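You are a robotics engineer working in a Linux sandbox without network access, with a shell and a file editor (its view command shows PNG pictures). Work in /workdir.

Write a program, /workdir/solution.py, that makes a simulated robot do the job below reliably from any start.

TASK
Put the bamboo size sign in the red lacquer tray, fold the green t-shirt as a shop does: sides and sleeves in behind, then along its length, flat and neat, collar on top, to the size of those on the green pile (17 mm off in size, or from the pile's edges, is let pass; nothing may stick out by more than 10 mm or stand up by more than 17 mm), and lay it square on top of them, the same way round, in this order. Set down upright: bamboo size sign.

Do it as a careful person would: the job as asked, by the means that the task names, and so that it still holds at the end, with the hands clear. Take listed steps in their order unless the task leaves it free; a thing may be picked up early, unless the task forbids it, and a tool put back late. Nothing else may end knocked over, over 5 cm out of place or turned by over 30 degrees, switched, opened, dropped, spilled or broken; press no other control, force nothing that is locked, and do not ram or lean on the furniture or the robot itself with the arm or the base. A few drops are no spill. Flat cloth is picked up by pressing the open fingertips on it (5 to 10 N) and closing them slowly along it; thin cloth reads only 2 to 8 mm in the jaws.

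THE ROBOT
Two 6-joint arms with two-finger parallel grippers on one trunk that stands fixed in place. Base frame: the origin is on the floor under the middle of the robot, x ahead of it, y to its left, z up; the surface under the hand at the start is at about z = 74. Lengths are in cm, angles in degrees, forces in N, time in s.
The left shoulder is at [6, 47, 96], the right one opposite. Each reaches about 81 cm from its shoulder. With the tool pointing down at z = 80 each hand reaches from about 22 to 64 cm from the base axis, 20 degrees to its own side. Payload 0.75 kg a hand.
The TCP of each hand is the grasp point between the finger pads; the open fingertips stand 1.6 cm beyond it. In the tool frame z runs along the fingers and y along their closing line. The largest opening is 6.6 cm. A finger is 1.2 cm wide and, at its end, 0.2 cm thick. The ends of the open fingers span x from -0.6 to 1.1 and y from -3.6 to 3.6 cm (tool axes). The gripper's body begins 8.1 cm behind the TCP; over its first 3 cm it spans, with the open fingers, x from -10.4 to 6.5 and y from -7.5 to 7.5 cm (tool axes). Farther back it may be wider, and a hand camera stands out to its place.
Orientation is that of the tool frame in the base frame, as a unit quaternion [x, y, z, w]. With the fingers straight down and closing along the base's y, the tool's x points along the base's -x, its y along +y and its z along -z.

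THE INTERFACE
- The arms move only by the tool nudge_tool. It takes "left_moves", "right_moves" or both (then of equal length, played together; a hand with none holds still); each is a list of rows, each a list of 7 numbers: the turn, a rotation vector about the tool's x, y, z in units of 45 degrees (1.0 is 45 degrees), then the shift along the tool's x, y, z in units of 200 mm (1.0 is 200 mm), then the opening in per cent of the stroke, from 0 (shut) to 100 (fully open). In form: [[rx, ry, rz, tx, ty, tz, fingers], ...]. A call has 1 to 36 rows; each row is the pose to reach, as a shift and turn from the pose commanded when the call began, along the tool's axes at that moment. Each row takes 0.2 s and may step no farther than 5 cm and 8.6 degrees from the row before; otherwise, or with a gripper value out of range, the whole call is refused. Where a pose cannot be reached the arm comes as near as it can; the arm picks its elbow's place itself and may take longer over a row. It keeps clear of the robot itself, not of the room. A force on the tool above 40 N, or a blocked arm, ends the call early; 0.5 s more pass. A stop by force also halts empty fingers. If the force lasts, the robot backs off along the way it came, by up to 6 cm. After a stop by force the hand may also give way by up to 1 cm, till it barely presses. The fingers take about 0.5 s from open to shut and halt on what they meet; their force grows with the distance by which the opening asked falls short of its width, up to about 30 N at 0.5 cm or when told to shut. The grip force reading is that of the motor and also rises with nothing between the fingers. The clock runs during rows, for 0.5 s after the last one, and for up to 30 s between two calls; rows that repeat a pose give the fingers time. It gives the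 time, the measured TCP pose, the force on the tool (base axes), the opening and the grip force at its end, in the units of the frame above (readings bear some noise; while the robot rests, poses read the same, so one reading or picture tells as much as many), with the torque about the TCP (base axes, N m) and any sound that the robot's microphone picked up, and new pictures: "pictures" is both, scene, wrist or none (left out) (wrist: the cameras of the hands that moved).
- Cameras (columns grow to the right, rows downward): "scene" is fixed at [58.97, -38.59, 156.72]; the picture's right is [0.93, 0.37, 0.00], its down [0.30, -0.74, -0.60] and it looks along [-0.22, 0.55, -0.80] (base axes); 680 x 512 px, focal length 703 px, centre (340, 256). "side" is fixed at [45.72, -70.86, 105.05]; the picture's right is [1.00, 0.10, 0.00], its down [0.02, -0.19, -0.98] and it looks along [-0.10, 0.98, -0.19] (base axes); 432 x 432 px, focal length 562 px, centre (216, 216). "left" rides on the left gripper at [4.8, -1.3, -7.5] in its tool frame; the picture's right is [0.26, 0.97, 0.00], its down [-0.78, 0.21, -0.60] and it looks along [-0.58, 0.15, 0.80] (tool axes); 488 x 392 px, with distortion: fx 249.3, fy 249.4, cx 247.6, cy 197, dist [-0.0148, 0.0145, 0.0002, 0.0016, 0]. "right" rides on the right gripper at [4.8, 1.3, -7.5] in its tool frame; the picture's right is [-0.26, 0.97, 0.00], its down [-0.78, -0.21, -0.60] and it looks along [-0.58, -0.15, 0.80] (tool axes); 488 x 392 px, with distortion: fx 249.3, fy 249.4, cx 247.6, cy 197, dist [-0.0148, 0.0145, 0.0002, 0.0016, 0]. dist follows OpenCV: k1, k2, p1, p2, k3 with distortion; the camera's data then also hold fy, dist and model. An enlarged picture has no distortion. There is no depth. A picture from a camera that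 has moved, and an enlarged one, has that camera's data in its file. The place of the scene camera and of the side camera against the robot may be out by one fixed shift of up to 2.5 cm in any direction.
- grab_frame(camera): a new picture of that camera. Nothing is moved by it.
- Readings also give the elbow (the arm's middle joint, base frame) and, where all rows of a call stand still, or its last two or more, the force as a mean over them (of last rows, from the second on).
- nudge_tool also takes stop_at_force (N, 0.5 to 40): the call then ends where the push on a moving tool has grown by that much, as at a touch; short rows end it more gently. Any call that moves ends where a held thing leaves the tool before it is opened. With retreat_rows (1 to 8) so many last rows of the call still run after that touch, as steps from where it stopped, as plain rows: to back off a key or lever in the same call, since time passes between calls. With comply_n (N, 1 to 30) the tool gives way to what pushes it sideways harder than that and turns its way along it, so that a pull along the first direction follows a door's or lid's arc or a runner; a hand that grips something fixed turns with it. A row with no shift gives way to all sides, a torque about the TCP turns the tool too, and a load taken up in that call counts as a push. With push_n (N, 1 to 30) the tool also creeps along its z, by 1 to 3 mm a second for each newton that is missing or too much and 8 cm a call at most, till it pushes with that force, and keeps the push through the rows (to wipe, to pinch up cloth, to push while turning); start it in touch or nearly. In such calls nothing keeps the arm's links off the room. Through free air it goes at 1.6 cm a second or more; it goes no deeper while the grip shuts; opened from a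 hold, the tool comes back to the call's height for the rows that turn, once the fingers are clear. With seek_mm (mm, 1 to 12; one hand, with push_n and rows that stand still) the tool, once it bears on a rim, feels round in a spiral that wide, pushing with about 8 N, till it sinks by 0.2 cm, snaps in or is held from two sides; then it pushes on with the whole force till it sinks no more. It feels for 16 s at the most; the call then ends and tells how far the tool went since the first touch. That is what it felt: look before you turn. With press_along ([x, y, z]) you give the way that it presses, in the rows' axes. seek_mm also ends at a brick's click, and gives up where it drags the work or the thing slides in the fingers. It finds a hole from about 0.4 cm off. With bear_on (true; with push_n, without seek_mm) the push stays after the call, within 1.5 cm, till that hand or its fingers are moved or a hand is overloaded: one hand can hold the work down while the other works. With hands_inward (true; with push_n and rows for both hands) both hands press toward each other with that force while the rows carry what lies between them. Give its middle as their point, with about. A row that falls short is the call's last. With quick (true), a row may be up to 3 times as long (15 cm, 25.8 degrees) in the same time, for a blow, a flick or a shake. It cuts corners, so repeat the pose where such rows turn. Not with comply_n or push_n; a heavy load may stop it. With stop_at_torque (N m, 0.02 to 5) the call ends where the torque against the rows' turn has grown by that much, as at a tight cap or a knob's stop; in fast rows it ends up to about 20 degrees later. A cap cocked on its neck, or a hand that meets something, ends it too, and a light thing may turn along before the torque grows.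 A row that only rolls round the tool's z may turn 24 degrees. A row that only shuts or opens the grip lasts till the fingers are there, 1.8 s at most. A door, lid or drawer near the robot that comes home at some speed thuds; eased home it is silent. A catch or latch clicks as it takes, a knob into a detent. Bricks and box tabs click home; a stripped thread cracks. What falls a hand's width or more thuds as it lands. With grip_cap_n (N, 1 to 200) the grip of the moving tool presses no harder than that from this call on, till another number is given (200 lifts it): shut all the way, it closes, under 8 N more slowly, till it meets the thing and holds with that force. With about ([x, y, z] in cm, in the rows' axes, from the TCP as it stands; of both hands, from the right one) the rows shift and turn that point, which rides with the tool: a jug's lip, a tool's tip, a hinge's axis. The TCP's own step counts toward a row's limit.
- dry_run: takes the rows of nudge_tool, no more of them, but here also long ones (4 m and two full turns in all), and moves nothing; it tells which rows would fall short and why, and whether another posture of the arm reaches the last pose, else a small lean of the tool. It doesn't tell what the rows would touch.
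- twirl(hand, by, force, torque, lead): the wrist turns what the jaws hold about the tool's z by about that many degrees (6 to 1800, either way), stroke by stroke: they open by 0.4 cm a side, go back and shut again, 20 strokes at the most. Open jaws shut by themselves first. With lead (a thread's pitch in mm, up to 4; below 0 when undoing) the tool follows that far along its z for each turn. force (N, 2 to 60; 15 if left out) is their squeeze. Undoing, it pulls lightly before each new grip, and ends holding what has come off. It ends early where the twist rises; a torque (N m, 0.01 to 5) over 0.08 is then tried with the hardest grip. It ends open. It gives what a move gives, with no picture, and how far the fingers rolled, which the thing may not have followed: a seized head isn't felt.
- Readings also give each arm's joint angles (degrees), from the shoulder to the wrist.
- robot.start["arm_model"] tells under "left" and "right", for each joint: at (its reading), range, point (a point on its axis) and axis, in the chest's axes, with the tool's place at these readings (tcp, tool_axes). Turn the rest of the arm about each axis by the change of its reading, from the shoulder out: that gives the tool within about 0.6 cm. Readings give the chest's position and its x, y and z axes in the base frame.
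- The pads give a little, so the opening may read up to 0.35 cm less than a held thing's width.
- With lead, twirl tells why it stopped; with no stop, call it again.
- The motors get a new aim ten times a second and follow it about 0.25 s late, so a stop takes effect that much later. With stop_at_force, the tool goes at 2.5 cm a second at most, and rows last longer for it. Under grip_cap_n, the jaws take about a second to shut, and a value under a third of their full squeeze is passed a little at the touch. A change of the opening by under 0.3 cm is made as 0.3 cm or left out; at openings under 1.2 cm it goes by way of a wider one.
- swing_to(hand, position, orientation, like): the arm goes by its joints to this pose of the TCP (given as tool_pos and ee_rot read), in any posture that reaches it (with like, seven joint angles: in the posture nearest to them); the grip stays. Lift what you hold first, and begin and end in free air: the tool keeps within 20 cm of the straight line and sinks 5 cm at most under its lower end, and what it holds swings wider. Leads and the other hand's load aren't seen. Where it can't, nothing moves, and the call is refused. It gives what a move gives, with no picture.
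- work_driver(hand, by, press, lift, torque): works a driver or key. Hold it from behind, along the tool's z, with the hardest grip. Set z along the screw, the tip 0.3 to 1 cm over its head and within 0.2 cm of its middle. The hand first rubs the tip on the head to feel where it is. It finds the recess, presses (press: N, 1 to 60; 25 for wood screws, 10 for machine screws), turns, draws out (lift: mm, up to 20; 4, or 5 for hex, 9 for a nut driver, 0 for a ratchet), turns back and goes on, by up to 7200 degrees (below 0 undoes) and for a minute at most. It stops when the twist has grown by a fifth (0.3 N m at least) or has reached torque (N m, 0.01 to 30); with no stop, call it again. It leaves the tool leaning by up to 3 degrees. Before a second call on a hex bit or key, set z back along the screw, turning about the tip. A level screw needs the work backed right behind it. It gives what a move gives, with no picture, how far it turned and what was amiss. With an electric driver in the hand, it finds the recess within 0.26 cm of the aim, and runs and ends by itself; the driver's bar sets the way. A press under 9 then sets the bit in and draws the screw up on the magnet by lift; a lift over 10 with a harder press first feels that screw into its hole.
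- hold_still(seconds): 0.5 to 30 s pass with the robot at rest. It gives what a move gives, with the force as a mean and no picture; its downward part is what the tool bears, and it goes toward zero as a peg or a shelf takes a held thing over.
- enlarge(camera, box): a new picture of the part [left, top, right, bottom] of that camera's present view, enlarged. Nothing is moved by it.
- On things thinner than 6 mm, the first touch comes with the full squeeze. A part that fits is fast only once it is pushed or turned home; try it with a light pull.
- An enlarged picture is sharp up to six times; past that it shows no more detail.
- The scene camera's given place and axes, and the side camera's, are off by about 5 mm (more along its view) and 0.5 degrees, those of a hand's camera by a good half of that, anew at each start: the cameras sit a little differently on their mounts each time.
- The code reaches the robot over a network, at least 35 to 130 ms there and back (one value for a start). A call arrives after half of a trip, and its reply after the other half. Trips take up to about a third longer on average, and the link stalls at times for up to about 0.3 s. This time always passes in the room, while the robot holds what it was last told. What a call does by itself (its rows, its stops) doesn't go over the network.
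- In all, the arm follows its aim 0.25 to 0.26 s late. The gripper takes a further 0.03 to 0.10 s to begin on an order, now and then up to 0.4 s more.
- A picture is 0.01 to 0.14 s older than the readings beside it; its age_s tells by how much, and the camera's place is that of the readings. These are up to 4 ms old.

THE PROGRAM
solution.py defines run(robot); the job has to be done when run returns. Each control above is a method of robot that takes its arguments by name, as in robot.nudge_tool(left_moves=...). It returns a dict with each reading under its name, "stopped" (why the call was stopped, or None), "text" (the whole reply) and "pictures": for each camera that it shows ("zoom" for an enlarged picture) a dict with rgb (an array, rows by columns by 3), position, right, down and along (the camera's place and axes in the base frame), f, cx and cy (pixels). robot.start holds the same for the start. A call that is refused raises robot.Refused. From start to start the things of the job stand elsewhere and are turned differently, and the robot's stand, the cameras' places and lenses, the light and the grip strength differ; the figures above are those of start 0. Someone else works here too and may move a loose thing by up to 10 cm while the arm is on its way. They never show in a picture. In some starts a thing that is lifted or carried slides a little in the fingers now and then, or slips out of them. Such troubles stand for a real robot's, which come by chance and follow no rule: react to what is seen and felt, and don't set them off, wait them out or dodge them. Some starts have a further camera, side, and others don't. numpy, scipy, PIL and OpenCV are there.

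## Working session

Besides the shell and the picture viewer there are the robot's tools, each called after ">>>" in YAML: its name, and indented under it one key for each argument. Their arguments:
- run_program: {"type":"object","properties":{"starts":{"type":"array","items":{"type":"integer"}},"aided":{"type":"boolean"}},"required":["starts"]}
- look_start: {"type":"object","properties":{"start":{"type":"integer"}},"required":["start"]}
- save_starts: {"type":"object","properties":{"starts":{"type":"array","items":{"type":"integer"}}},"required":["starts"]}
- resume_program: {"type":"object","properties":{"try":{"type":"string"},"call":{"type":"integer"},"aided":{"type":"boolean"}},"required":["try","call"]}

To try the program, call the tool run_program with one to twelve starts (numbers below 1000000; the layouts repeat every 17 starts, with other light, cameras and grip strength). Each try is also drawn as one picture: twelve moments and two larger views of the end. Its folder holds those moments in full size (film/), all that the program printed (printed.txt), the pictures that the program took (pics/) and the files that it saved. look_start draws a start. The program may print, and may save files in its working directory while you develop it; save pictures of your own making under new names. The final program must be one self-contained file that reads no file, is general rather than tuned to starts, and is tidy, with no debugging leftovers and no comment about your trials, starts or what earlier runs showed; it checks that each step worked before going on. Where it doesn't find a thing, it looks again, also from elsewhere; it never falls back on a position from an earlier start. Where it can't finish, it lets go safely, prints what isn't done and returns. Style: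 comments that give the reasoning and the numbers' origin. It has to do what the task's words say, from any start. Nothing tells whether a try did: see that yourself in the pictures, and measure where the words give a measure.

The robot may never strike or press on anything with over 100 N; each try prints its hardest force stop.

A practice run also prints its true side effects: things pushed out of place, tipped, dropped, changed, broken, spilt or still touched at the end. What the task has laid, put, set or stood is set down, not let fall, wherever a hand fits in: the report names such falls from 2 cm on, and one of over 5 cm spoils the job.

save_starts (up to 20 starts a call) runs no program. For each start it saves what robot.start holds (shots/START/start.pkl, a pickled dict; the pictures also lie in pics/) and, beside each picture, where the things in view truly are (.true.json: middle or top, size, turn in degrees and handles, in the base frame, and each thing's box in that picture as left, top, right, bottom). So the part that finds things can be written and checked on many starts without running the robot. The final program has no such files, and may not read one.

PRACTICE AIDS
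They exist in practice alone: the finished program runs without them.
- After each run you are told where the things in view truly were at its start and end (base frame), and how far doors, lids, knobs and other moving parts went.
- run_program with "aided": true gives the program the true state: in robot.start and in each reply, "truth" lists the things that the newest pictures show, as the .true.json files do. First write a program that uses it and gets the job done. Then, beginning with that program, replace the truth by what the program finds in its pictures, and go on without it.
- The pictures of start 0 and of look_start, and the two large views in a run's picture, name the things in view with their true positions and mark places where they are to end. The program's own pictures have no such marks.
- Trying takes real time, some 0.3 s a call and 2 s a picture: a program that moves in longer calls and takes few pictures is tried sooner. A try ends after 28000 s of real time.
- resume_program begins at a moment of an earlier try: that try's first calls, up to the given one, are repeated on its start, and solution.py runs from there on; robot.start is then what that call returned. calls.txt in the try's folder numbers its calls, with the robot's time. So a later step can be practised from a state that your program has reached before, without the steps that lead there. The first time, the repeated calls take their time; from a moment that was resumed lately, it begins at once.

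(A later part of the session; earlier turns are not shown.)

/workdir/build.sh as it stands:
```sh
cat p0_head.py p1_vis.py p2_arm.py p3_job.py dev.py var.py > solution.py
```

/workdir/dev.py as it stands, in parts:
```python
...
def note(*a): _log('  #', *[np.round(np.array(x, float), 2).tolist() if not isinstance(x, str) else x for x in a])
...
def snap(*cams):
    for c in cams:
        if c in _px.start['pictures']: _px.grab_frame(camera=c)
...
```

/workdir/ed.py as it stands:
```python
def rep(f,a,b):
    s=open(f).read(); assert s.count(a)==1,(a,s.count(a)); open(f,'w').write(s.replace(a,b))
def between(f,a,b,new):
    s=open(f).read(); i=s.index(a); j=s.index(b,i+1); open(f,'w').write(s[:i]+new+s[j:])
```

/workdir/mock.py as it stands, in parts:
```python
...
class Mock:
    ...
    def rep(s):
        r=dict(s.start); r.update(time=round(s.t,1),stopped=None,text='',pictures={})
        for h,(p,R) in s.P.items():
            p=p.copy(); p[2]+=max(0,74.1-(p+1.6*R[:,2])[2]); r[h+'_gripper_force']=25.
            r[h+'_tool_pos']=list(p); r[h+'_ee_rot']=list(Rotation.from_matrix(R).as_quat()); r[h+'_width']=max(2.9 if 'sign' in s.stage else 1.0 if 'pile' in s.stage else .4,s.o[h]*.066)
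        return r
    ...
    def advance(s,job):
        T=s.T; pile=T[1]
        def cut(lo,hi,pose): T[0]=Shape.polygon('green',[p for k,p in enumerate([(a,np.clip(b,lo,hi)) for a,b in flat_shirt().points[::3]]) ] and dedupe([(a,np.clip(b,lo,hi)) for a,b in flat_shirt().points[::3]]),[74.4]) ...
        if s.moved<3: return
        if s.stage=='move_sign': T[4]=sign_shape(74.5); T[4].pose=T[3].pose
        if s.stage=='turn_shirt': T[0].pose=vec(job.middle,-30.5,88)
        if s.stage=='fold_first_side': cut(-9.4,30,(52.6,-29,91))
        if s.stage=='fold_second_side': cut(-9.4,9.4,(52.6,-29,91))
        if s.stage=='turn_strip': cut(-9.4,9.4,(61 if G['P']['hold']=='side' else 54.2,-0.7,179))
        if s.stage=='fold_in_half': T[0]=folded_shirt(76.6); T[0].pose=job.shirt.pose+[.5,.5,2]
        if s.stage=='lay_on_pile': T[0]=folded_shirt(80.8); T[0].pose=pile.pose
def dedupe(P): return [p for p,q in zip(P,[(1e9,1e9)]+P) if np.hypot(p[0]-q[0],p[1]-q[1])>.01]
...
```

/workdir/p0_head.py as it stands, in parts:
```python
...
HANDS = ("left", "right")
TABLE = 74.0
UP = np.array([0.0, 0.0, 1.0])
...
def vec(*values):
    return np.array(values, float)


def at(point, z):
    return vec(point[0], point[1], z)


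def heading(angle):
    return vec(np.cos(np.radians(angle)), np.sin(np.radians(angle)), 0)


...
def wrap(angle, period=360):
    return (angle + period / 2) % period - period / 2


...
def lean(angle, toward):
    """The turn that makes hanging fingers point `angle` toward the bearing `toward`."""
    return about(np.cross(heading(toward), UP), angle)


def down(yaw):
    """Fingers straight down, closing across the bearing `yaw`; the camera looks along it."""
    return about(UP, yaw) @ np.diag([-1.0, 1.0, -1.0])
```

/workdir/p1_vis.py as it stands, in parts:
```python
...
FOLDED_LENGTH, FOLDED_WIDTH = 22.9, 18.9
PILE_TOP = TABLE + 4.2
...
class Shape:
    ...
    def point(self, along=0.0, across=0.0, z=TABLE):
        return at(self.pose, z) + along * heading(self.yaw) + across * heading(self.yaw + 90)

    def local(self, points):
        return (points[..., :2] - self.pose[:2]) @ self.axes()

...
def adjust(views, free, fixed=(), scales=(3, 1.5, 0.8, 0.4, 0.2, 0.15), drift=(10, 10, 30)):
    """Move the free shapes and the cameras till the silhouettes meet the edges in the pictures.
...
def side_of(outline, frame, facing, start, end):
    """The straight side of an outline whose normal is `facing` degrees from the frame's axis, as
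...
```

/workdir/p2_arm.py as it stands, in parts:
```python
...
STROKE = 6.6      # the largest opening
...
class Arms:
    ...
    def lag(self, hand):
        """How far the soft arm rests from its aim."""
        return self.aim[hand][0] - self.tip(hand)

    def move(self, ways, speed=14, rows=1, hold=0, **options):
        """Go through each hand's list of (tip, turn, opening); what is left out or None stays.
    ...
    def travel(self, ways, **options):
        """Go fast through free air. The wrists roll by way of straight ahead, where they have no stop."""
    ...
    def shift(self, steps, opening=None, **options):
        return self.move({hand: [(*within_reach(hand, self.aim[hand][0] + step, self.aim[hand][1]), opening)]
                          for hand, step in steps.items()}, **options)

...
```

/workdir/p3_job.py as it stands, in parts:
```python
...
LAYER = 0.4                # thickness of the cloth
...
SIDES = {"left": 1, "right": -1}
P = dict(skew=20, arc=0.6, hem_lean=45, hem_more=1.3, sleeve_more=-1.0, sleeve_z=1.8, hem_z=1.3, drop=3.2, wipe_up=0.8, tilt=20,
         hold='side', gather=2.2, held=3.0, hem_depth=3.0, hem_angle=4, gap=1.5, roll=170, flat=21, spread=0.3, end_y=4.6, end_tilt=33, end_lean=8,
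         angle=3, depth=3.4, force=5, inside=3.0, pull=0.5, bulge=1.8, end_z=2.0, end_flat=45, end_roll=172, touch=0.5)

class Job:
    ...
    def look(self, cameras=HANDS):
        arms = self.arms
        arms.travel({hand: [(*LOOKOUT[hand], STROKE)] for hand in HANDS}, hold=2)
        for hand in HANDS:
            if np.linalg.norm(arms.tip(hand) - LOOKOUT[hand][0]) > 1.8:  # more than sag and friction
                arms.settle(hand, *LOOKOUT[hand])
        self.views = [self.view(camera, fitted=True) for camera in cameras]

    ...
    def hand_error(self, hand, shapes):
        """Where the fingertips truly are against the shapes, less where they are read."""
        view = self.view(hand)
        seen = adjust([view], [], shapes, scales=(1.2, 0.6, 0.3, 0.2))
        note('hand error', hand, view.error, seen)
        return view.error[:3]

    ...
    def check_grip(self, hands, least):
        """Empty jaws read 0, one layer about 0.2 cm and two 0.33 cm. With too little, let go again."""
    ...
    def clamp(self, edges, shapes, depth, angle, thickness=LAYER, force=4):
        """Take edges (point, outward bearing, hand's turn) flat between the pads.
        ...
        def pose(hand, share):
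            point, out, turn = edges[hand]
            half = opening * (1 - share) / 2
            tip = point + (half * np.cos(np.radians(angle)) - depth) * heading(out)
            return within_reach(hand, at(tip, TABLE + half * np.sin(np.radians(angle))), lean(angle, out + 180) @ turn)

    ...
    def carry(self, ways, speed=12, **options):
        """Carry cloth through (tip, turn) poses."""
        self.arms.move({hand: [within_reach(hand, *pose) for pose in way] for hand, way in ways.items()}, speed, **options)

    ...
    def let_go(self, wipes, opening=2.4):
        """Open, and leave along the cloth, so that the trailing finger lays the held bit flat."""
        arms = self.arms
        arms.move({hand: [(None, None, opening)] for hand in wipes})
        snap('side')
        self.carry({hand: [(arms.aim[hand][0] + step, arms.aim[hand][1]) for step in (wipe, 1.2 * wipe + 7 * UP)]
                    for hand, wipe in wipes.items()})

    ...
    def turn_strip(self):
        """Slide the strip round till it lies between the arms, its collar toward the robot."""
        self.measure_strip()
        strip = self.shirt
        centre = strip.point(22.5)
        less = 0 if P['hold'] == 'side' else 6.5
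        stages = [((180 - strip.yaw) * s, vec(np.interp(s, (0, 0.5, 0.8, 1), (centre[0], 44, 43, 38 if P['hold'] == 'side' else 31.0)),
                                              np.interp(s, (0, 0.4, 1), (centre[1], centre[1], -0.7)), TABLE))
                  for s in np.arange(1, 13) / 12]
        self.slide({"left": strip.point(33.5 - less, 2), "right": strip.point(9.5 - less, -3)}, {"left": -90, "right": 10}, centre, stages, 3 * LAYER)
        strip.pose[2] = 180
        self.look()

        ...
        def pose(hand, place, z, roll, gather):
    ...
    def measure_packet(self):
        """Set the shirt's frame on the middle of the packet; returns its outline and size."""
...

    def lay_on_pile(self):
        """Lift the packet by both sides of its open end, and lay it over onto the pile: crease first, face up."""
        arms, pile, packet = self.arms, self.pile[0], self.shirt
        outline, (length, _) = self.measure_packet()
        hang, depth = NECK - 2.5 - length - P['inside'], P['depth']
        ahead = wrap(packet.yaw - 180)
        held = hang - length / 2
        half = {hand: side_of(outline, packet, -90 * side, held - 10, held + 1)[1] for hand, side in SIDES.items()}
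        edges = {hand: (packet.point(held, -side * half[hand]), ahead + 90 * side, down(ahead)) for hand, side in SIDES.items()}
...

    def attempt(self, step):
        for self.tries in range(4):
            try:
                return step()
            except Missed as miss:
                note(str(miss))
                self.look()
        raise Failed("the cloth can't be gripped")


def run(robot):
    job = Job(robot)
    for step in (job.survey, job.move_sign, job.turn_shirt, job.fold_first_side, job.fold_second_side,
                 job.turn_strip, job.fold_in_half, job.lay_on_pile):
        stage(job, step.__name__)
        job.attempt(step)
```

View /workdir/v/a.jpg

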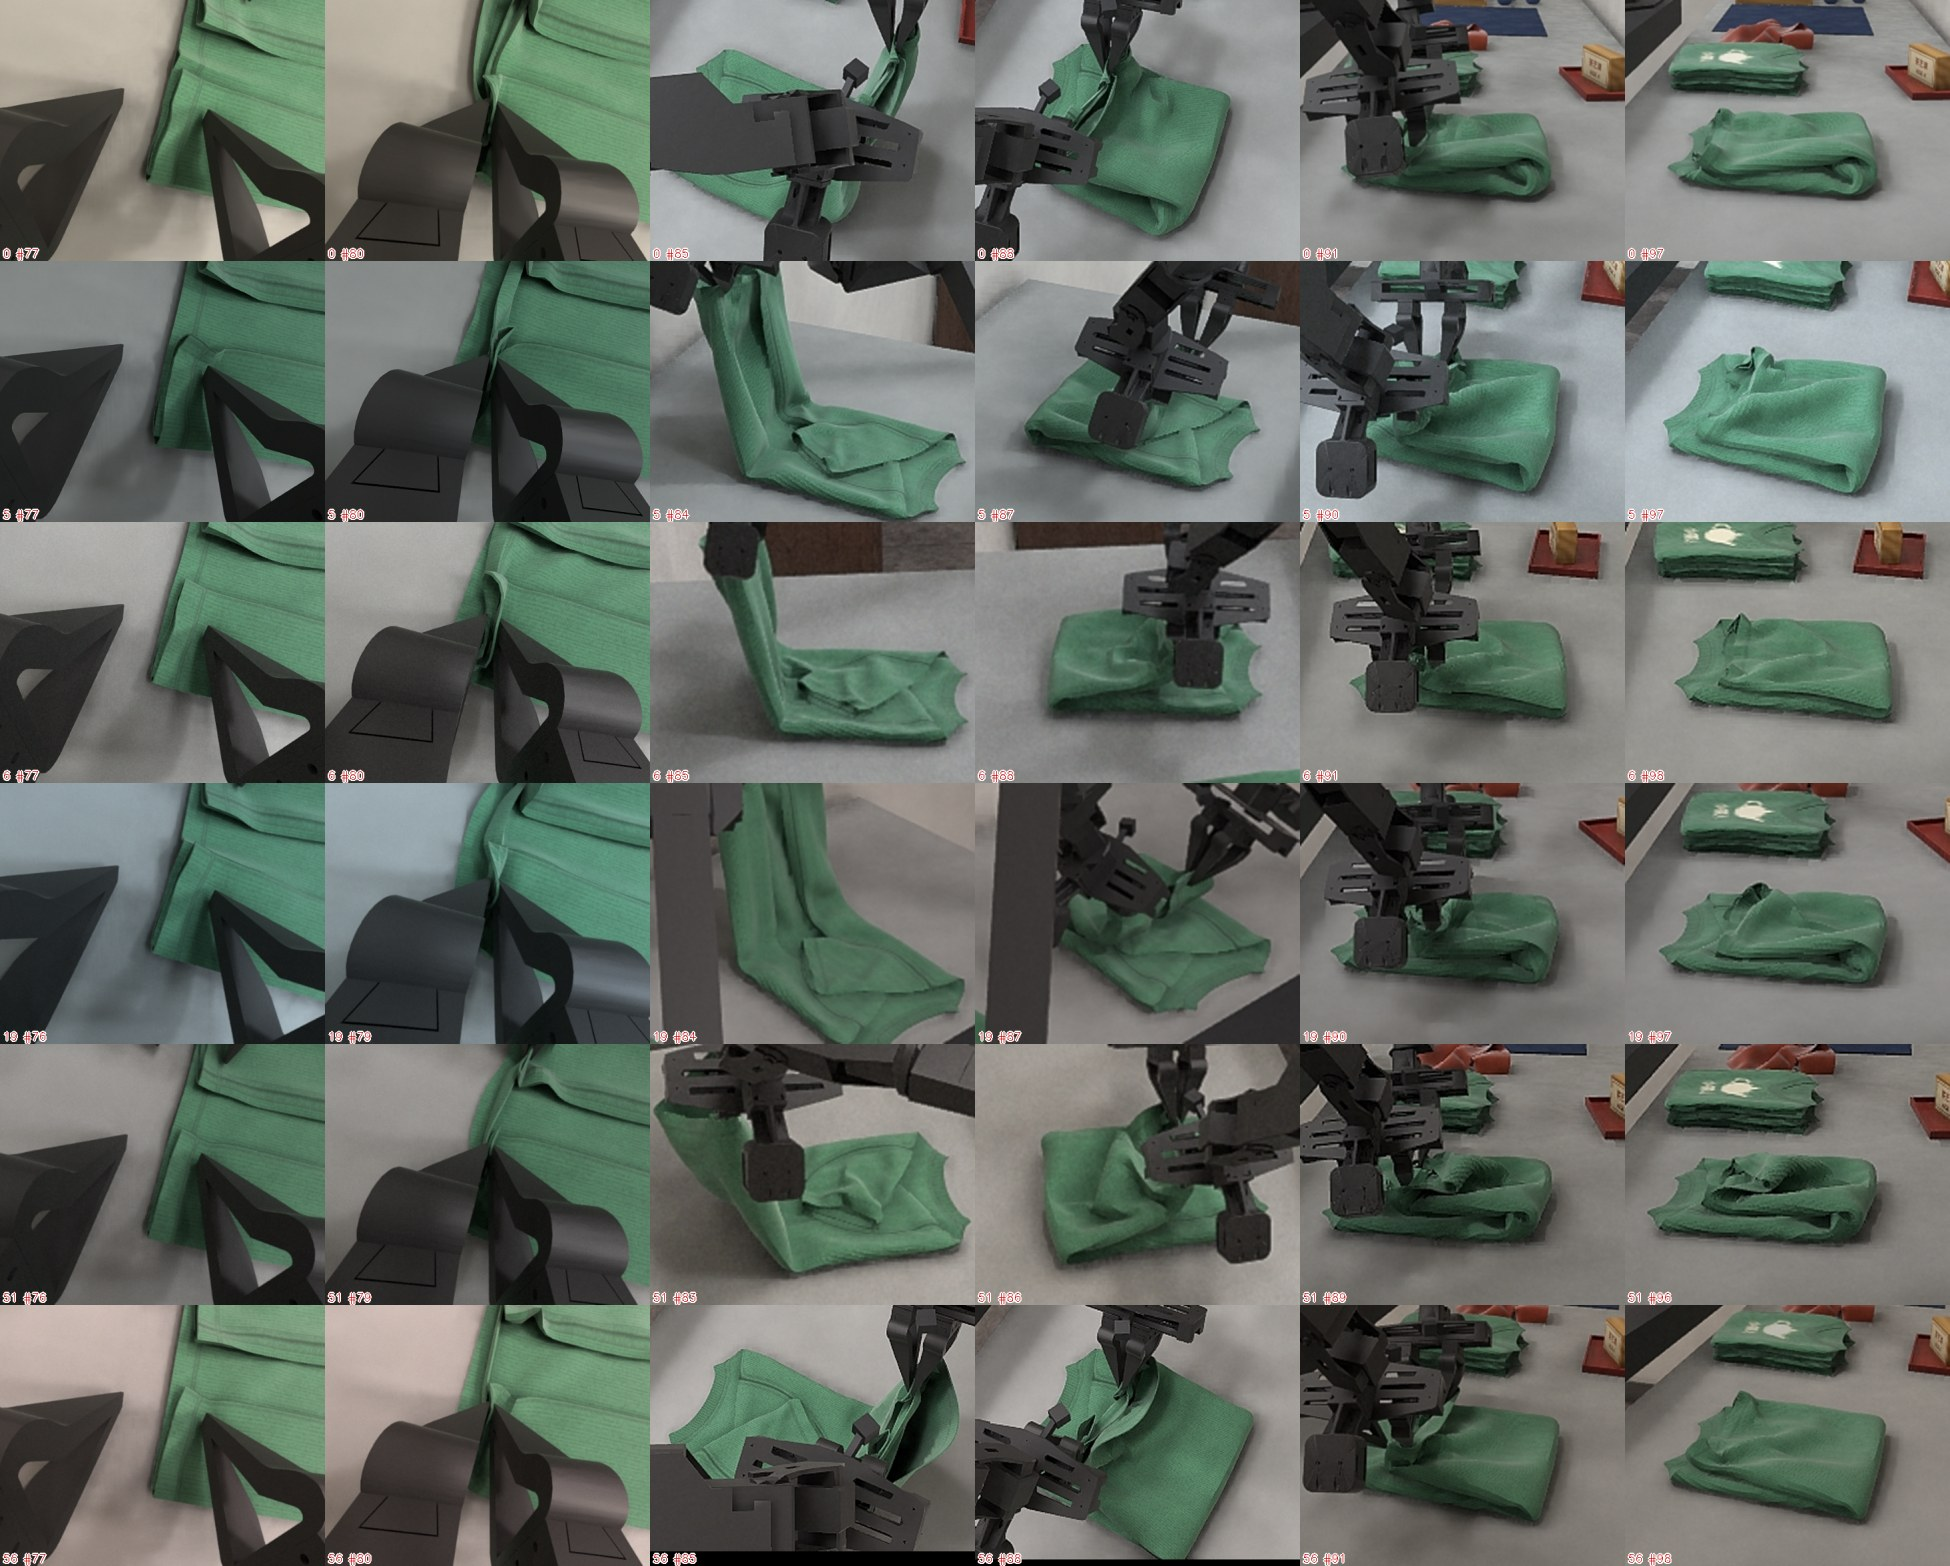

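```bash
cd /workdir && cp p3_job.py old/p3_job_014.py && python3 - <<'E'
from ed import *
f='p3_job.py'
s=open(f).read()
a=s.index('    def lay_on_pile(self):'); b=s.index('    def attempt(self, step):')
s=s[:a]+'''    def push_pile(self, goal):
        """Slide the whole pile sideways to `goal`, with both open fingertips against its lowest shirt."""
        arms, pile = self.arms, self.pile[0]
        step = at(goal - pile.pose[:2], 0)
        along, across = pile.local(goal)
        side = -np.sign(across)
        toward = pile.yaw - 90 * side
        # The push goes through the middle of the two shirts, so that they don't turn.
        middle = (pile.point() + self.pile[1].point()) / 2
        touch = at(middle - step * FOLDED_WIDTH / 2 / abs(across), TABLE + P['push_z'])
        turn = lean(P['push_lean'], toward) @ down(toward)
        start = touch - 2 * heading(toward)
        arms.travel({"left": [(start + 12 * UP, turn, STROKE)]})
        arms.move({"left": [(start + 3 * UP,)]}, hold=1)
        offset = -self.hand_error("left", self.pile) * (1, 1, 0) + arms.lag("left")
        arms.move({"left": [(start + offset,)]})
        snap('left')
        arms.move({"left": [(touch + offset,), (touch + offset + step,)]}, speed=7)
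        snap('left')
        arms.move({"left": [(start + offset + step,), (start + offset + step + 14 * UP,)]})
        for shirt in self.pile:
            shirt.pose = shirt.pose + step

    def fetch_pile(self):
        self.outline, self.size = self.measure_packet()
        self.home = self.pile[0].pose[:2].copy()
        self.push_pile(vec(max(self.home[0], 33.5), P['pile_y']))
        self.look((*HANDS, "scene"))
        note('pile', adjust(self.views, self.pile, [self.outline], scales=(1.5, 0.8, 0.4, 0.2), drift=(1.5, 1.5, 6)), *(p.pose for p in self.pile))

    def return_pile(self):
        self.push_pile(self.home)
        self.look((*HANDS, "scene"))
        snap('side')

    def lay_on_pile(self):
        """Lift the packet by both ends of its crease, and draw it onto the pile over the far edge, face up."""
        arms, pile, packet = self.arms, self.pile[0], self.shirt
        outline, (length, _) = self.outline, self.size
        depth, wide = P['depth'], P['wide']
        ahead = wrap(packet.yaw - 180)
        crease = side_of(outline, packet, 180, -7, 7)
        tilts = {"left": 18, "right": 34}

        def turn(hand, yaw):
            inward = yaw - 90 * SIDES[hand]
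            return lean(tilts[hand], inward) @ down(inward)

        edges = {hand: (packet.point(-np.interp(-side * wide, (-7, 7), crease), -side * wide), ahead, turn(hand, ahead)) for hand, side in SIDES.items()}
        offsets = self.clamp(edges, [outline, *self.pile], depth, P['angle'], 14 * LAYER, P['force'])
        self.check_grip(HANDS, 0.15)
        hang = length - depth + 1.5

        def ways(frame, yaw, path):
            return {hand: [(frame + along * heading(yaw) + z * UP + offsets[hand] + side * (wide + P['pull']) * heading(yaw + 90),
                            lean(angle, yaw) @ turn(hand, yaw)) for along, z, angle in path] for hand, side in SIDES.items()}

        high = PILE_TOP - TABLE + hang + 2.5
        self.carry(ways(packet.point(depth - length / 2), ahead, ((-0.5, 4, 0), (-4, 13, 0), (-8, 20, 0), (-8, high, 0))), speed=P['speed'])
        snap('side', 'scene', 'left', 'right')
        offsets["left"] = at(self.offset, 0)
        # Places are counted from the pile's far edge.
        far, end = pile.point(FOLDED_LENGTH / 2, 0, PILE_TOP), P['end'] + depth - (FOLDED_LENGTH + length + 1.5) / 2
        self.carry(ways(far, pile.yaw, ((2.5, hang + 2.5, 0), (2.5, hang - P['dip'], 0))), speed=P['speed'], hold=1)
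        snap('side', 'scene', 'right')
        self.carry(ways(far, pile.yaw, ((2.5 - P['comb'], hang - P['dip'], 0), (end / 2 - 2, hang / 2 + 2 + P['bulge'], 0))), speed=8)
        snap('side', 'scene')
        self.carry(ways(far, pile.yaw, ((end + 2.5, P['end_z'] + 2.5, P['end_tip'] / 2), (end, P['end_z'], P['end_tip']))), speed=8)
        note('lag', *(arms.lag(h) for h in HANDS))
        snap('side', 'left', 'right')
        self.let_go({hand: -P['wipe'] * heading(pile.yaw) + 1.0 * UP for hand in HANDS}, opening=P['open'])
        self.look((*HANDS, "scene"))
        snap('side')

    def pat(self):
        arms, pile = self.arms, self.pile[0]
        for across in (5, -5):
            tip = pile.point(-9.3, across, PILE_TOP + 6)
            arms.travel({"left": [(tip, down(pile.yaw), 5)]})
            arms.shift({"left": -3 * UP}, rows=3, hold=6, push_n=4)
            arms.shift({"left": 6 * UP}, speed=8)
        self.look((*HANDS, "scene"))
        snap('side')

'''+s[b:]
s=s.replace("job.fold_in_half, job.lay_on_pile)","job.fold_in_half, job.fetch_pile, job.lay_on_pile, job.pat, job.return_pile)")
s=s.replace("angle=3, depth=3.4, force=5, inside=3.0, pull=0.5, bulge=1.8, end_z=2.0, end_flat=45, end_roll=172, touch=0.5)",
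 "angle=3, depth=3.0, force=5, wide=7.0, pull=0.4, bulge=1.0, end_z=2.2, end_tip=-8, end=-0.5, dip=3.2, comb=7, speed=10, wipe=2.5, open=3, push_z=0.9, push_lean=30, pile_y=21.5)")
s=s.replace("hold='side', gather","hold='end', gather").replace("end_y=4.6","end_y=5.3").replace("hem_angle=4, gap=1.5","hem_angle=3, gap=0.3")
s=s.replace("(centre[1], centre[1], -0.7)","(centre[1], centre[1], -0.7 if P['hold'] == 'side' else -2.8)")
open(f,'w').write(s)
rep('mock.py',"54.2,-0.7,179)","54.2,-0.7 if G['P']['hold']=='side' else -3,179)")
rep('mock.py',"        if s.stage=='lay_on_pile':","        if s.stage in('fetch_pile','return_pile'): T[1].pose[:]=job.pile[0].pose; T[2].pose[:]=job.pile[1].pose\n        if s.stage=='lay_on_pile':")
E
cat > var.py <<'E'
STOP_AT = None
VARIANTS = {0: dict(), 5: dict(depth=2.2, wipe=0.5), 6: dict(end_y=6.2, depth=3.8, push_lean=20), 19: dict(wide=6, open=4.5, wipe=0.5), 56: dict(hem_angle=0, comb=10, bulge=2.5),
 51: dict(end_y=6.2, force=2, wide=7.7), 29: dict(angle=8, dip=1.5, push_z=1.5), 44: dict(end_y=5.8, spread=0.8, angle=-3, bulge=-0.5),
 18: dict(hold='side', gather=0), 39: dict(hold='side', hem_depth=3.8, gather=1.2, depth=2.2), 50: dict(hold='side', hem_depth=3.8, gather=1.2, pull=1.0), 68: dict(drop=4.2, wide=5, end_z=3.0, speed=6)}
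E
sh build.sh; python3 mock.py q 0 6 8 44 29 50 18 68
```

```text
0 sim time 169 {'move_sign l wall': 1.3, 'fold_second_side l platform': 0.3, 'turn_strip l platform': 1.7, 'fold_in_half l table': 0.9, 'fetch_pile l pile': 0.9, 'lay_on_pile hands': 0.9, 'pat l platform': 0.5, 'return_pile l pile': 0.9}
6 sim time 168 {'fold_second_side l platform': 0.3, 'turn_strip l platform': 1.7, 'fold_in_half l table': 1.4, 'lay_on_pile hands': 0.9, 'lay_on_pile l pile': 1.2, 'pat l platform': 0.5}
8 sim time 169 {'turn_shirt l platform': -0.9, 'turn_shirt r platform': 1.3, 'fold_second_side l platform': 0.3, 'fold_second_side r wall': 1.4, 'turn_strip l platform': 1.7, 'turn_strip r wall': -1.3, 'fold_in_half l table': 0.9, 'fetch_pile l platform': 0.3, 'fetch_pile l pile': 0.9, 'lay_on_pile hands': 0.9, 'pat l platform': 0.5, 'return_pile l pile': 0.9}
44 sim time 168 {'fold_second_side l platform': 0.3, 'fold_in_half l table': 1.3, 'fold_in_half l pile': 1.1, 'fetch_pile l pile': 0.9, 'lay_on_pile hands': 0.9, 'lay_on_pile l pile': 1.4, 'return_pile l pile': 0.9}
29 sim time 168 {'fold_second_side l platform': 0.3, 'fold_in_half l table': 1.3, 'fold_in_half l pile': 1.3, 'fetch_pile l pile': 1.5, 'lay_on_pile hands': 1.3, 'lay_on_pile l pile': 0.1, 'return_pile l pile': 1.5}
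50 sim time 178 {'fold_second_side l platform': 0.3, 'fold_in_half r reach': 1.8, 'fold_in_half l j6': 1.6, 'fold_in_half l reach': 1.5, 'fetch_pile l pile': 0.9, 'lay_on_pile hands': 0.7, 'lay_on_pile l pile': 1.2, 'return_pile l pile': 0.9}
18 sim time 177 {'fold_second_side l platform': 0.3, 'fold_in_half r j6': 1.8, 'fold_in_half l j6': 1.4, 'fetch_pile l pile': 0.9, 'lay_on_pile hands': 0.8, 'pat l platform': 0.5, 'return_pile l pile': 1.2}
68 sim time 173 {'move_sign l wall': 1.3, 'fold_second_side l platform': 0.3, 'turn_strip l platform': 1.7, 'fold_in_half l table': 0.9, 'fetch_pile l pile': 0.9, 'lay_on_pile hands': 0.1, 'pat l platform': 0.5, 'return_pile l pile': 0.9}
```

```bash
cd /workdir && sed -i 's/tilts = {"left": 18, "right": 34}/tilts = {"left": 18, "right": 41}/; s/\[(tip, down(pile.yaw), 5)\]/[(tip, lean(12, 180) @ down(pile.yaw), 5)]/; s/pile.point(-9.3, across/pile.point(-8.3, across/' p3_job.py && sed -i 's/drop=4.2, wide=5,/drop=4.2, wide=5.7,/' var.py && sh build.sh && python3 mock.py q 0 29 50 68 19 56 51 5 39
```

```text
0 sim time 169 {'move_sign l wall': 1.3, 'fold_second_side l platform': 0.3, 'turn_strip l platform': 1.7, 'fold_in_half l table': 0.9, 'fetch_pile l pile': 0.9, 'lay_on_pile r table': 1.5, 'pat l platform': 1.6, 'return_pile l pile': 0.9}
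29 sim time 168 {'fold_second_side l platform': 0.3, 'fold_in_half l table': 1.3, 'fold_in_half l pile': 1.3, 'fetch_pile l pile': 1.5, 'lay_on_pile l pile': 0.1, 'lay_on_pile r table': 1.1, 'return_pile l pile': 1.5}
50 sim time 178 {'fold_second_side l platform': 0.3, 'fold_in_half r reach': 1.8, 'fold_in_half l j6': 1.6, 'fold_in_half l reach': 1.5, 'fetch_pile l pile': 0.9, 'lay_on_pile l pile': 1.2, 'lay_on_pile r table': 1.5, 'return_pile l pile': 0.9}
68 sim time 173 {'move_sign l wall': 1.3, 'fold_second_side l platform': 0.3, 'turn_strip l platform': 1.7, 'fold_in_half l table': 0.9, 'fetch_pile l pile': 0.9, 'lay_on_pile hands': 0.5, 'lay_on_pile r table': 1.5, 'pat l platform': 1.6, 'return_pile l pile': 0.9}
19 sim time 169 {'fold_second_side l platform': 0.3, 'turn_strip l platform': 1.7, 'fold_in_half l table': 0.9, 'fetch_pile l pile': 0.9, 'lay_on_pile hands': 0.7, 'lay_on_pile l pile': 1.7, 'lay_on_pile r table': 1.5, 'pat l platform': 1.6, 'return_pile l pile': 0.9}
56 sim time 169 {'fold_second_side l platform': 0.3, 'turn_strip l platform': 1.7, 'fold_in_half l table': 1.7, 'fetch_pile l pile': 0.9, 'lay_on_pile r table': 1.5, 'pat l platform': 1.6, 'return_pile l pile': 0.9}
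51 sim time 168 {'move_sign l wall': 1.3, 'fold_second_side l platform': 0.3, 'turn_strip l platform': 1.7, 'fold_in_half l table': 1.3, 'fetch_pile l pile': 0.9, 'pat l platform': 1.6, 'return_pile l pile': 0.9}
5 sim time 169 {'fold_second_side l platform': 0.3, 'turn_strip l platform': 1.7, 'fold_in_half l table': 1.0, 'fetch_pile l pile': 0.9, 'lay_on_pile r table': 1.5, 'pat l platform': 1.6, 'return_pile l pile': 0.9}
39 sim time 179 {'fold_second_side l platform': 0.3, 'fold_in_half l j6': 1.8, 'fold_in_half l reach': 0.9, 'fetch_pile l pile': 0.9, 'lay_on_pile r table': 1.5, 'pat l platform': 1.6, 'return_pile l pile': 0.9}
```

```bash
cd /workdir && sed -i "s/tilts = {\"left\": 18, \"right\": 41}/tilts = {\"left\": 18 + 9 * (7 - wide), \"right\": 41}/" p3_job.py && sh build.sh && python3 mock.py q 68 19 51
```

```text
68 sim time 173 {'move_sign l wall': 1.3, 'fold_second_side l platform': 0.3, 'turn_strip l platform': 1.7, 'fold_in_half l table': 0.9, 'fetch_pile l pile': 0.9, 'lay_on_pile hands': 1.1, 'lay_on_pile r table': 1.5, 'pat l platform': 1.6, 'return_pile l pile': 0.9}
19 sim time 169 {'fold_second_side l platform': 0.3, 'turn_strip l platform': 1.7, 'fold_in_half l table': 0.9, 'fetch_pile l pile': 0.9, 'lay_on_pile hands': 1.3, 'lay_on_pile r table': 1.5, 'pat l platform': 1.6, 'return_pile l pile': 0.9}
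51 sim time 168 {'move_sign l wall': 1.3, 'fold_second_side l platform': 0.3, 'turn_strip l platform': 1.7, 'fold_in_half l table': 1.3, 'fetch_pile l pile': 0.9, 'pat l platform': 1.6, 'return_pile l pile': 0.9}
```

>>> run_program:
  starts: [0,5,6,18,19,29,39,44,50,51,56,68]
  aided: true

```text
start 0: the program ran to its end; ended at 189 s after 169 calls; force stops 0; side effects: none; picture: runs/015_start0/film.png
truly, at the start (base frame, cm): bamboo size sign middle [33.2, 31.3, 80.9], turned -83.0 degrees; red lacquer tray top [64.4, 30.9, 74.5], turned -81.0 degrees; green t-shirt middle [44.7, -6.5, 74.2], its own corners (two of the hem, then the upper outer ends) [[21.9, 10.6, 74.2], [21.2, -22.7, 74.2], [55.7, -32.0, 74.3], [56.7, 18.5, 74.3]], the middle of its top edge [65.0, -6.9, 74.2], 100% lying open; folded green t-shirt middle [33.5, 31.7, 77.1], turned -87.0 degrees; folded green t-shirt middle [34.7, 31.1, 75.0], turned -90.0 degrees; tea towel middle [37.4, 58.1, 75.4], its own corners [[40.0, 56.5, 74.1], [45.5, 52.7, 74.1], [32.6, 50.9, 74.1], [26.9, 67.8, 74.7]], 37% lying open; lacquer tray middle [64.4, 30.9, 74.6], turned -81.0 degrees
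truly, at the end (base frame, cm): bamboo size sign middle [64.6, 30.8, 77.2], turned -70.0 degrees; red lacquer tray top [64.4, 30.9, 74.5], turned -81.0 degrees; green t-shirt middle [32.8, 30.9, 79.6], its own corners (two of the hem, then the upper outer ends) [[42.8, 38.2, 78.7], [40.9, 23.4, 78.6], [37.8, 32.9, 79.0], [38.3, 27.8, 81.3]], the middle of its top edge [43.6, 31.5, 78.3], 29% lying open; folded green t-shirt middle [33.2, 31.6, 77.1], turned -83.0 degrees; folded green t-shirt middle [34.6, 31.9, 75.0], turned -84.0 degrees

start 5: the program ran to its end; ended at 192 s after 176 calls; force stops 0; side effects: ts pile was pushed out of place; picture: runs/015_start5/film.png
truly, at the start (base frame, cm): bamboo size sign middle [32.7, 32.5, 80.9], turned -82.0 degrees; red lacquer tray top [59.1, 37.2, 74.5], turned -91.0 degrees; green t-shirt middle [48.6, -7.7, 74.2], its own corners (two of the hem, then the upper outer ends) [[27.1, 11.1, 74.2], [24.0, -22.1, 74.2], [57.7, -33.8, 74.3], [62.4, 16.4, 74.3]], the middle of its top edge [68.8, -9.5, 74.2], 100% lying open; folded green t-shirt middle [33.0, 32.9, 77.1], turned -86.0 degrees; folded green t-shirt middle [34.4, 32.4, 75.0], turned -88.0 degrees; lacquer tray middle [59.1, 37.2, 74.6], turned -91.0 degrees; tea towel middle [37.4, 58.1, 75.4], its own corners [[40.0, 56.5, 74.1], [45.5, 52.7, 74.1], [32.6, 50.9, 74.1], [26.9, 67.8, 74.7]], 37% lying open
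truly, at the end (base frame, cm): bamboo size sign middle [59.6, 36.8, 77.2], turned -72.0 degrees; red lacquer tray top [59.1, 37.2, 74.5], turned -91.0 degrees; green t-shirt middle [39.5, -3.8, 75.2], its own corners (two of the hem, then the upper outer ends) [[30.5, -0.7, 75.5], [30.9, -7.8, 74.6], [37.0, 0.7, 75.0], [36.0, -9.7, 74.5]], the middle of its top edge [28.0, -4.5, 74.2], 28% lying open; folded green t-shirt middle [33.2, 21.9, 77.1], turned -89.0 degrees

start 6: the program ran to its end; ended at 195 s after 170 calls; force stops 0; side effects: none; picture: runs/015_start6/film.png
truly, at the start (base frame, cm): bamboo size sign middle [33.4, 32.3, 80.9], turned -81.0 degrees; red lacquer tray top [58.5, 34.1, 74.5], turned -100.0 degrees; green t-shirt middle [47.4, -5.6, 74.2], its own corners (two of the hem, then the upper outer ends) [[25.5, 12.8, 74.2], [23.1, -20.4, 74.2], [57.0, -31.5, 74.3], [60.5, 18.7, 74.3]], the middle of its top edge [67.6, -7.0, 74.2], 100% lying open; folded green t-shirt middle [33.7, 32.6, 77.1], turned -85.0 degrees; folded green t-shirt middle [35.0, 32.2, 75.0], turned -87.0 degrees; lacquer tray middle [58.5, 34.1, 74.6], turned -100.0 degrees; tea towel middle [37.4, 58.1, 75.4], its own corners [[40.0, 56.5, 74.1], [45.5, 52.7, 74.1], [32.6, 50.9, 74.1], [26.9, 67.8, 74.7]], 37% lying open
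truly, at the end (base frame, cm): bamboo size sign middle [57.7, 34.3, 77.2], turned -89.0 degrees; red lacquer tray top [58.5, 34.1, 74.5], turned -100.0 degrees; green t-shirt middle [31.5, 32.6, 79.2], its own corners (two of the hem, then the upper outer ends) [[37.8, 40.6, 79.0], [41.1, 27.8, 78.8], [35.4, 36.4, 78.8], [37.3, 29.5, 79.8]], the middle of its top edge [43.8, 36.0, 78.3], 32% lying open; folded green t-shirt middle [32.9, 32.5, 77.1], turned -80.0 degrees; folded green t-shirt middle [34.2, 33.1, 75.0], turned -81.0 degrees

start 18: the program ran to its end; ended at 205 s after 174 calls; force stops 0; side effects: none; picture: runs/015_start18/film.png
truly, at the start (base frame, cm): bamboo size sign middle [32.7, 29.7, 80.9], turned -89.0 degrees; red lacquer tray top [58.6, 30.2, 74.5], turned -65.0 degrees; green t-shirt middle [46.5, -10.8, 74.2], its own corners (two of the hem, then the upper outer ends) [[23.5, 6.0, 74.2], [23.2, -27.2, 74.2], [57.8, -36.1, 74.3], [58.2, 14.3, 74.3]], the middle of its top edge [66.8, -11.0, 74.2], 100% lying open; folded green t-shirt middle [33.0, 30.0, 77.1], turned -93.0 degrees; folded green t-shirt middle [34.0, 28.9, 75.0], turned -96.0 degrees; lacquer tray middle [58.6, 30.2, 74.6], turned -65.0 degrees; tea towel middle [37.4, 53.1, 75.4], its own corners [[40.0, 51.5, 74.1], [45.5, 47.7, 74.1], [32.6, 45.9, 74.1], [26.9, 62.8, 74.7]], 37% lying open
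truly, at the end (base frame, cm): bamboo size sign middle [59.3, 29.5, 77.2], turned -64.0 degrees; red lacquer tray top [58.6, 30.2, 74.5], turned -65.0 degrees; green t-shirt middle [32.2, 30.2, 79.2], its own corners (two of the hem, then the upper outer ends) [[41.3, 40.3, 74.4], [40.4, 20.8, 78.3], [35.8, 34.0, 79.5], [36.6, 26.7, 79.6]], the middle of its top edge [43.6, 31.7, 78.3], 31% lying open; folded green t-shirt middle [33.2, 29.7, 77.1], turned -89.0 degrees; folded green t-shirt middle [34.5, 29.4, 75.0], turned -89.0 degrees; tea towel middle [37.4, 53.1, 75.4], its own corners [[40.0, 51.5, 74.1], [45.5, 47.7, 74.1], [32.6, 45.9, 74.1], [26.9, 62.8, 74.7]], 37% lying open

start 19: the program ran to its end; ended at 180 s after 167 calls; force stops 0; side effects: none; picture: runs/015_start19/film.png
truly, at the start (base frame, cm): bamboo size sign middle [33.1, 32.9, 80.9], turned -81.0 degrees; red lacquer tray top [63.3, 33.7, 74.5], turned -67.0 degrees; green t-shirt middle [47.5, -6.2, 74.2], its own corners (two of the hem, then the upper outer ends) [[24.6, 10.7, 74.2], [24.2, -22.6, 74.2], [58.7, -31.6, 74.3], [59.2, 18.9, 74.2]], the middle of its top edge [67.8, -6.5, 74.2], 100% lying open; folded green t-shirt middle [33.4, 33.3, 77.1], turned -85.0 degrees; folded green t-shirt middle [34.8, 32.9, 75.0], turned -87.0 degrees; tea towel middle [37.4, 58.1, 75.4], its own corners [[40.0, 56.5, 74.1], [45.5, 52.7, 74.1], [32.6, 50.9, 74.1], [26.9, 67.8, 74.7]], 37% lying open; lacquer tray middle [63.3, 33.7, 74.6], turned -67.0 degrees
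truly, at the end (base frame, cm): bamboo size sign middle [64.4, 32.9, 77.2], turned -65.0 degrees; red lacquer tray top [63.3, 33.7, 74.5], turned -67.0 degrees; green t-shirt middle [33.7, 34.4, 78.8], its own corners (two of the hem, then the upper outer ends) [[34.9, 45.1, 74.2], [43.5, 27.6, 76.7], [43.0, 34.8, 78.4], [41.4, 40.2, 78.2]], the middle of its top edge [44.0, 36.0, 75.5], 35% lying open; folded green t-shirt middle [31.6, 33.5, 77.1], turned -72.0 degrees; folded green t-shirt middle [32.9, 33.9, 75.0], turned -75.0 degrees

start 29: the program ran to its end; ended at 209 s after 170 calls; force stops 0; side effects: none; picture: runs/015_start29/film.png
truly, at the start (base frame, cm): bamboo size sign middle [38.3, 30.3, 80.9], turned -87.0 degrees; red lacquer tray top [60.5, 34.6, 74.5], turned -98.0 degrees; green t-shirt middle [49.4, -10.7, 74.2], its own corners (two of the hem, then the upper outer ends) [[27.4, 7.4, 74.2], [25.2, -25.8, 74.2], [59.2, -36.7, 74.3], [62.5, 13.7, 74.3]], the middle of its top edge [69.7, -12.1, 74.2], 100% lying open; folded green t-shirt middle [38.7, 30.6, 77.1], turned -91.0 degrees; folded green t-shirt middle [39.7, 29.7, 75.0], turned -93.0 degrees; lacquer tray middle [60.5, 34.6, 74.6], turned -98.0 degrees; tea towel middle [42.4, 53.1, 75.4], its own corners [[45.0, 51.5, 74.1], [50.5, 47.7, 74.1], [37.6, 45.9, 74.1], [31.9, 62.8, 74.7]], 37% lying open
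truly, at the end (base frame, cm): bamboo size sign middle [60.3, 34.5, 77.2], turned -76.0 degrees; red lacquer tray top [60.5, 34.6, 74.5], turned -98.0 degrees; green t-shirt middle [35.6, 29.9, 79.5], its own corners (two of the hem, then the upper outer ends) [[42.4, 37.9, 79.1], [44.4, 25.9, 78.7], [40.7, 34.4, 78.6], [41.1, 25.9, 80.3]], the middle of its top edge [48.0, 31.1, 78.3], 30% lying open; folded green t-shirt middle [38.3, 30.5, 77.1], turned -82.0 degrees; folded green t-shirt middle [39.6, 30.9, 75.0], turned -83.0 degrees

start 39: the program ran to its end; ended at 206 s after 177 calls; force stops 0; side effects: none; picture: runs/015_start39/film.png
truly, at the start (base frame, cm): bamboo size sign middle [32.7, 32.5, 80.9], turned -82.0 degrees; red lacquer tray top [59.1, 37.2, 74.5], turned -91.0 degrees; green t-shirt middle [48.6, -7.7, 74.2], its own corners (two of the hem, then the upper outer ends) [[27.1, 11.1, 74.2], [24.0, -22.1, 74.2], [57.7, -33.8, 74.3], [62.4, 16.4, 74.3]], the middle of its top edge [68.8, -9.5, 74.2], 100% lying open; folded green t-shirt middle [33.0, 32.9, 77.1], turned -86.0 degrees; folded green t-shirt middle [34.4, 32.4, 75.0], turned -88.0 degrees; lacquer tray middle [59.1, 37.2, 74.6], turned -91.0 degrees; tea towel middle [37.4, 58.1, 75.4], its own corners [[40.0, 56.5, 74.1], [45.5, 52.7, 74.1], [32.6, 50.9, 74.1], [26.9, 67.8, 74.7]], 37% lying open
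truly, at the end (base frame, cm): bamboo size sign middle [59.9, 36.7, 77.2], turned -73.0 degrees; red lacquer tray top [59.1, 37.2, 74.5], turned -91.0 degrees; green t-shirt middle [32.4, 32.9, 79.0], its own corners (two of the hem, then the upper outer ends) [[41.3, 42.5, 74.2], [40.1, 24.3, 78.2], [36.1, 35.7, 78.7], [41.1, 34.5, 78.8]], the middle of its top edge [43.5, 31.5, 78.3], 33% lying open; folded green t-shirt middle [33.1, 33.1, 77.1], turned -87.0 degrees; folded green t-shirt middle [34.6, 32.9, 75.0], turned -88.0 degrees

start 44: the program ran to its end; ended at 213 s after 185 calls; force stops 0; side effects: none; picture: runs/015_start44/film.png
truly, at the start (base frame, cm): bamboo size sign middle [37.9, 29.6, 80.9], turned -79.0 degrees; red lacquer tray top [62.3, 30.3, 74.5], turned -81.0 degrees; green t-shirt middle [51.0, -12.2, 74.2], its own corners (two of the hem, then the upper outer ends) [[30.7, 7.8, 74.2], [25.6, -25.1, 74.2], [58.4, -38.8, 74.2], [66.2, 11.0, 74.3]], the middle of its top edge [71.1, -15.3, 74.2], 100% lying open; folded green t-shirt middle [38.1, 29.9, 77.1], turned -83.0 degrees; folded green t-shirt middle [39.5, 29.7, 75.0], turned -86.0 degrees; tea towel middle [42.4, 53.1, 75.4], its own corners [[45.0, 51.5, 74.1], [50.5, 47.7, 74.1], [37.6, 45.9, 74.1], [31.9, 62.8, 74.7]], 37% lying open; lacquer tray middle [62.3, 30.3, 74.6], turned -81.0 degrees
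truly, at the end (base frame, cm): bamboo size sign middle [63.1, 29.9, 77.2], turned -73.0 degrees; red lacquer tray top [62.3, 30.3, 74.5], turned -81.0 degrees; green t-shirt middle [42.8, 22.3, 78.3], its own corners (two of the hem, then the upper outer ends) [[54.0, 22.2, 74.2], [43.8, 21.4, 77.6], [49.8, 24.2, 79.1], [46.9, 17.6, 74.6]], the middle of its top edge [54.0, 17.1, 74.9], 24% lying open; folded green t-shirt middle [36.7, 30.2, 77.1], turned -78.0 degrees; folded green t-shirt middle [38.2, 30.2, 75.0], turned -79.0 degrees

start 50: the program ran to its end; ended at 192 s after 175 calls; force stops 0; side effects: none; picture: runs/015_start50/film.png
truly, at the start (base frame, cm): bamboo size sign middle [38.4, 31.2, 80.9], turned -90.0 degrees; red lacquer tray top [65.3, 29.7, 74.5], turned -93.0 degrees; green t-shirt middle [50.4, -12.1, 74.2], its own corners (two of the hem, then the upper outer ends) [[29.4, 7.2, 74.2], [25.5, -25.9, 74.2], [58.8, -38.5, 74.3], [64.7, 11.6, 74.3]], the middle of its top edge [70.6, -14.4, 74.2], 100% lying open; folded green t-shirt middle [38.7, 31.5, 77.1], turned -94.0 degrees; folded green t-shirt middle [39.7, 30.2, 75.0], turned -96.0 degrees; tea towel middle [42.4, 53.1, 75.4], its own corners [[45.0, 51.5, 74.1], [50.5, 47.7, 74.1], [37.6, 45.9, 74.1], [31.9, 62.8, 74.7]], 37% lying open; lacquer tray middle [65.3, 29.7, 74.6], turned -93.0 degrees
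truly, at the end (base frame, cm): bamboo size sign middle [65.7, 29.5, 77.2], turned -76.0 degrees; red lacquer tray top [65.3, 29.7, 74.5], turned -93.0 degrees; green t-shirt middle [39.7, 28.9, 79.1], its own corners (two of the hem, then the upper outer ends) [[49.2, 37.5, 75.6], [43.7, 21.2, 78.3], [43.5, 30.2, 78.7], [52.2, 32.1, 78.3]], the middle of its top edge [49.7, 22.0, 77.9], 36% lying open; folded green t-shirt middle [39.6, 30.0, 77.1], turned -103.0 degrees; folded green t-shirt middle [40.4, 28.6, 75.0], turned -104.0 degrees

start 51: the program ran to its end; ended at 182 s after 175 calls; force stops 0; side effects: ts pile was pushed out of place; picture: runs/015_start51/film.png
truly, at the start (base frame, cm): bamboo size sign middle [33.2, 31.3, 80.9], turned -83.0 degrees; red lacquer tray top [64.4, 30.9, 74.5], turned -81.0 degrees; green t-shirt middle [44.7, -6.5, 74.2], its own corners (two of the hem, then the upper outer ends) [[21.9, 10.6, 74.2], [21.2, -22.7, 74.2], [55.7, -32.0, 74.3], [56.7, 18.5, 74.3]], the middle of its top edge [65.0, -6.9, 74.2], 100% lying open; folded green t-shirt middle [33.5, 31.7, 77.1], turned -87.0 degrees; folded green t-shirt middle [34.7, 31.1, 75.0], turned -90.0 degrees; lacquer tray middle [64.4, 30.9, 74.6], turned -81.0 degrees; tea towel middle [37.4, 58.1, 75.4], its own corners [[40.0, 56.5, 74.1], [45.5, 52.7, 74.1], [32.6, 50.9, 74.1], [26.9, 67.8, 74.7]], 37% lying open
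truly, at the end (base frame, cm): bamboo size sign middle [64.8, 30.8, 77.2], turned -69.0 degrees; red lacquer tray top [64.4, 30.9, 74.5], turned -81.0 degrees; green t-shirt middle [41.2, -3.3, 75.1], its own corners (two of the hem, then the upper outer ends) [[31.2, -2.3, 74.8], [31.6, -7.9, 74.6], [38.0, 2.3, 75.0], [38.4, -9.6, 74.5]], the middle of its top edge [29.9, -4.7, 74.2], 27% lying open

start 56: the program ran to its end; ended at 204 s after 172 calls; force stops 0; side effects: none; picture: runs/015_start56/film.png
truly, at the start (base frame, cm): bamboo size sign middle [32.7, 32.5, 80.9], turned -82.0 degrees; red lacquer tray top [59.1, 37.2, 74.5], turned -91.0 degrees; green t-shirt middle [48.6, -7.7, 74.2], its own corners (two of the hem, then the upper outer ends) [[27.1, 11.1, 74.2], [24.0, -22.1, 74.2], [57.7, -33.8, 74.3], [62.4, 16.4, 74.3]], the middle of its top edge [68.8, -9.5, 74.2], 100% lying open; folded green t-shirt middle [33.0, 32.9, 77.1], turned -86.0 degrees; folded green t-shirt middle [34.4, 32.4, 75.0], turned -88.0 degrees; tea towel middle [37.4, 58.1, 75.4], its own corners [[40.0, 56.5, 74.1], [45.5, 52.7, 74.1], [32.6, 50.9, 74.1], [26.9, 67.8, 74.7]], 37% lying open; lacquer tray middle [59.1, 37.2, 74.6], turned -91.0 degrees
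truly, at the end (base frame, cm): bamboo size sign middle [59.7, 36.7, 77.2], turned -73.0 degrees; red lacquer tray top [59.1, 37.2, 74.5], turned -91.0 degrees; green t-shirt middle [31.3, 32.1, 78.5], its own corners (two of the hem, then the upper outer ends) [[34.1, 42.1, 74.2], [37.9, 23.0, 75.4], [35.5, 33.9, 78.7], [39.8, 44.4, 74.2]], the middle of its top edge [44.6, 27.9, 77.5], 41% lying open; folded green t-shirt middle [31.9, 32.9, 77.1], turned -80.0 degrees; folded green t-shirt middle [33.3, 33.0, 75.0], turned -79.0 degrees

start 68: the program ran to its end; ended at 209 s after 171 calls; force stops 0; side effects: none; picture: runs/015_start68/film.png
truly, at the start (base frame, cm): bamboo size sign middle [33.2, 31.3, 80.9], turned -83.0 degrees; red lacquer tray top [64.4, 30.9, 74.5], turned -81.0 degrees; green t-shirt middle [44.7, -6.5, 74.2], its own corners (two of the hem, then the upper outer ends) [[21.9, 10.6, 74.2], [21.2, -22.7, 74.2], [55.7, -32.0, 74.3], [56.7, 18.5, 74.3]], the middle of its top edge [65.0, -6.9, 74.2], 100% lying open; folded green t-shirt middle [33.5, 31.7, 77.1], turned -87.0 degrees; folded green t-shirt middle [34.7, 31.1, 75.0], turned -90.0 degrees; lacquer tray middle [64.4, 30.9, 74.6], turned -81.0 degrees; tea towel middle [37.4, 58.1, 75.4], its own corners [[40.0, 56.5, 74.1], [45.5, 52.7, 74.1], [32.6, 50.9, 74.1], [26.9, 67.8, 74.7]], 37% lying open
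truly, at the end (base frame, cm): bamboo size sign middle [64.6, 31.5, 77.2], turned -69.0 degrees; red lacquer tray top [64.4, 30.9, 74.5], turned -81.0 degrees; green t-shirt middle [31.3, 31.8, 79.1], its own corners (two of the hem, then the upper outer ends) [[37.7, 42.5, 77.1], [41.7, 25.9, 79.3], [35.7, 35.6, 79.1], [37.9, 29.2, 79.4]], the middle of its top edge [43.7, 33.1, 78.3], 32% lying open; folded green t-shirt middle [33.0, 31.8, 77.1], turned -81.0 degrees; folded green t-shirt middle [34.3, 32.3, 75.0], turned -83.0 degrees
```

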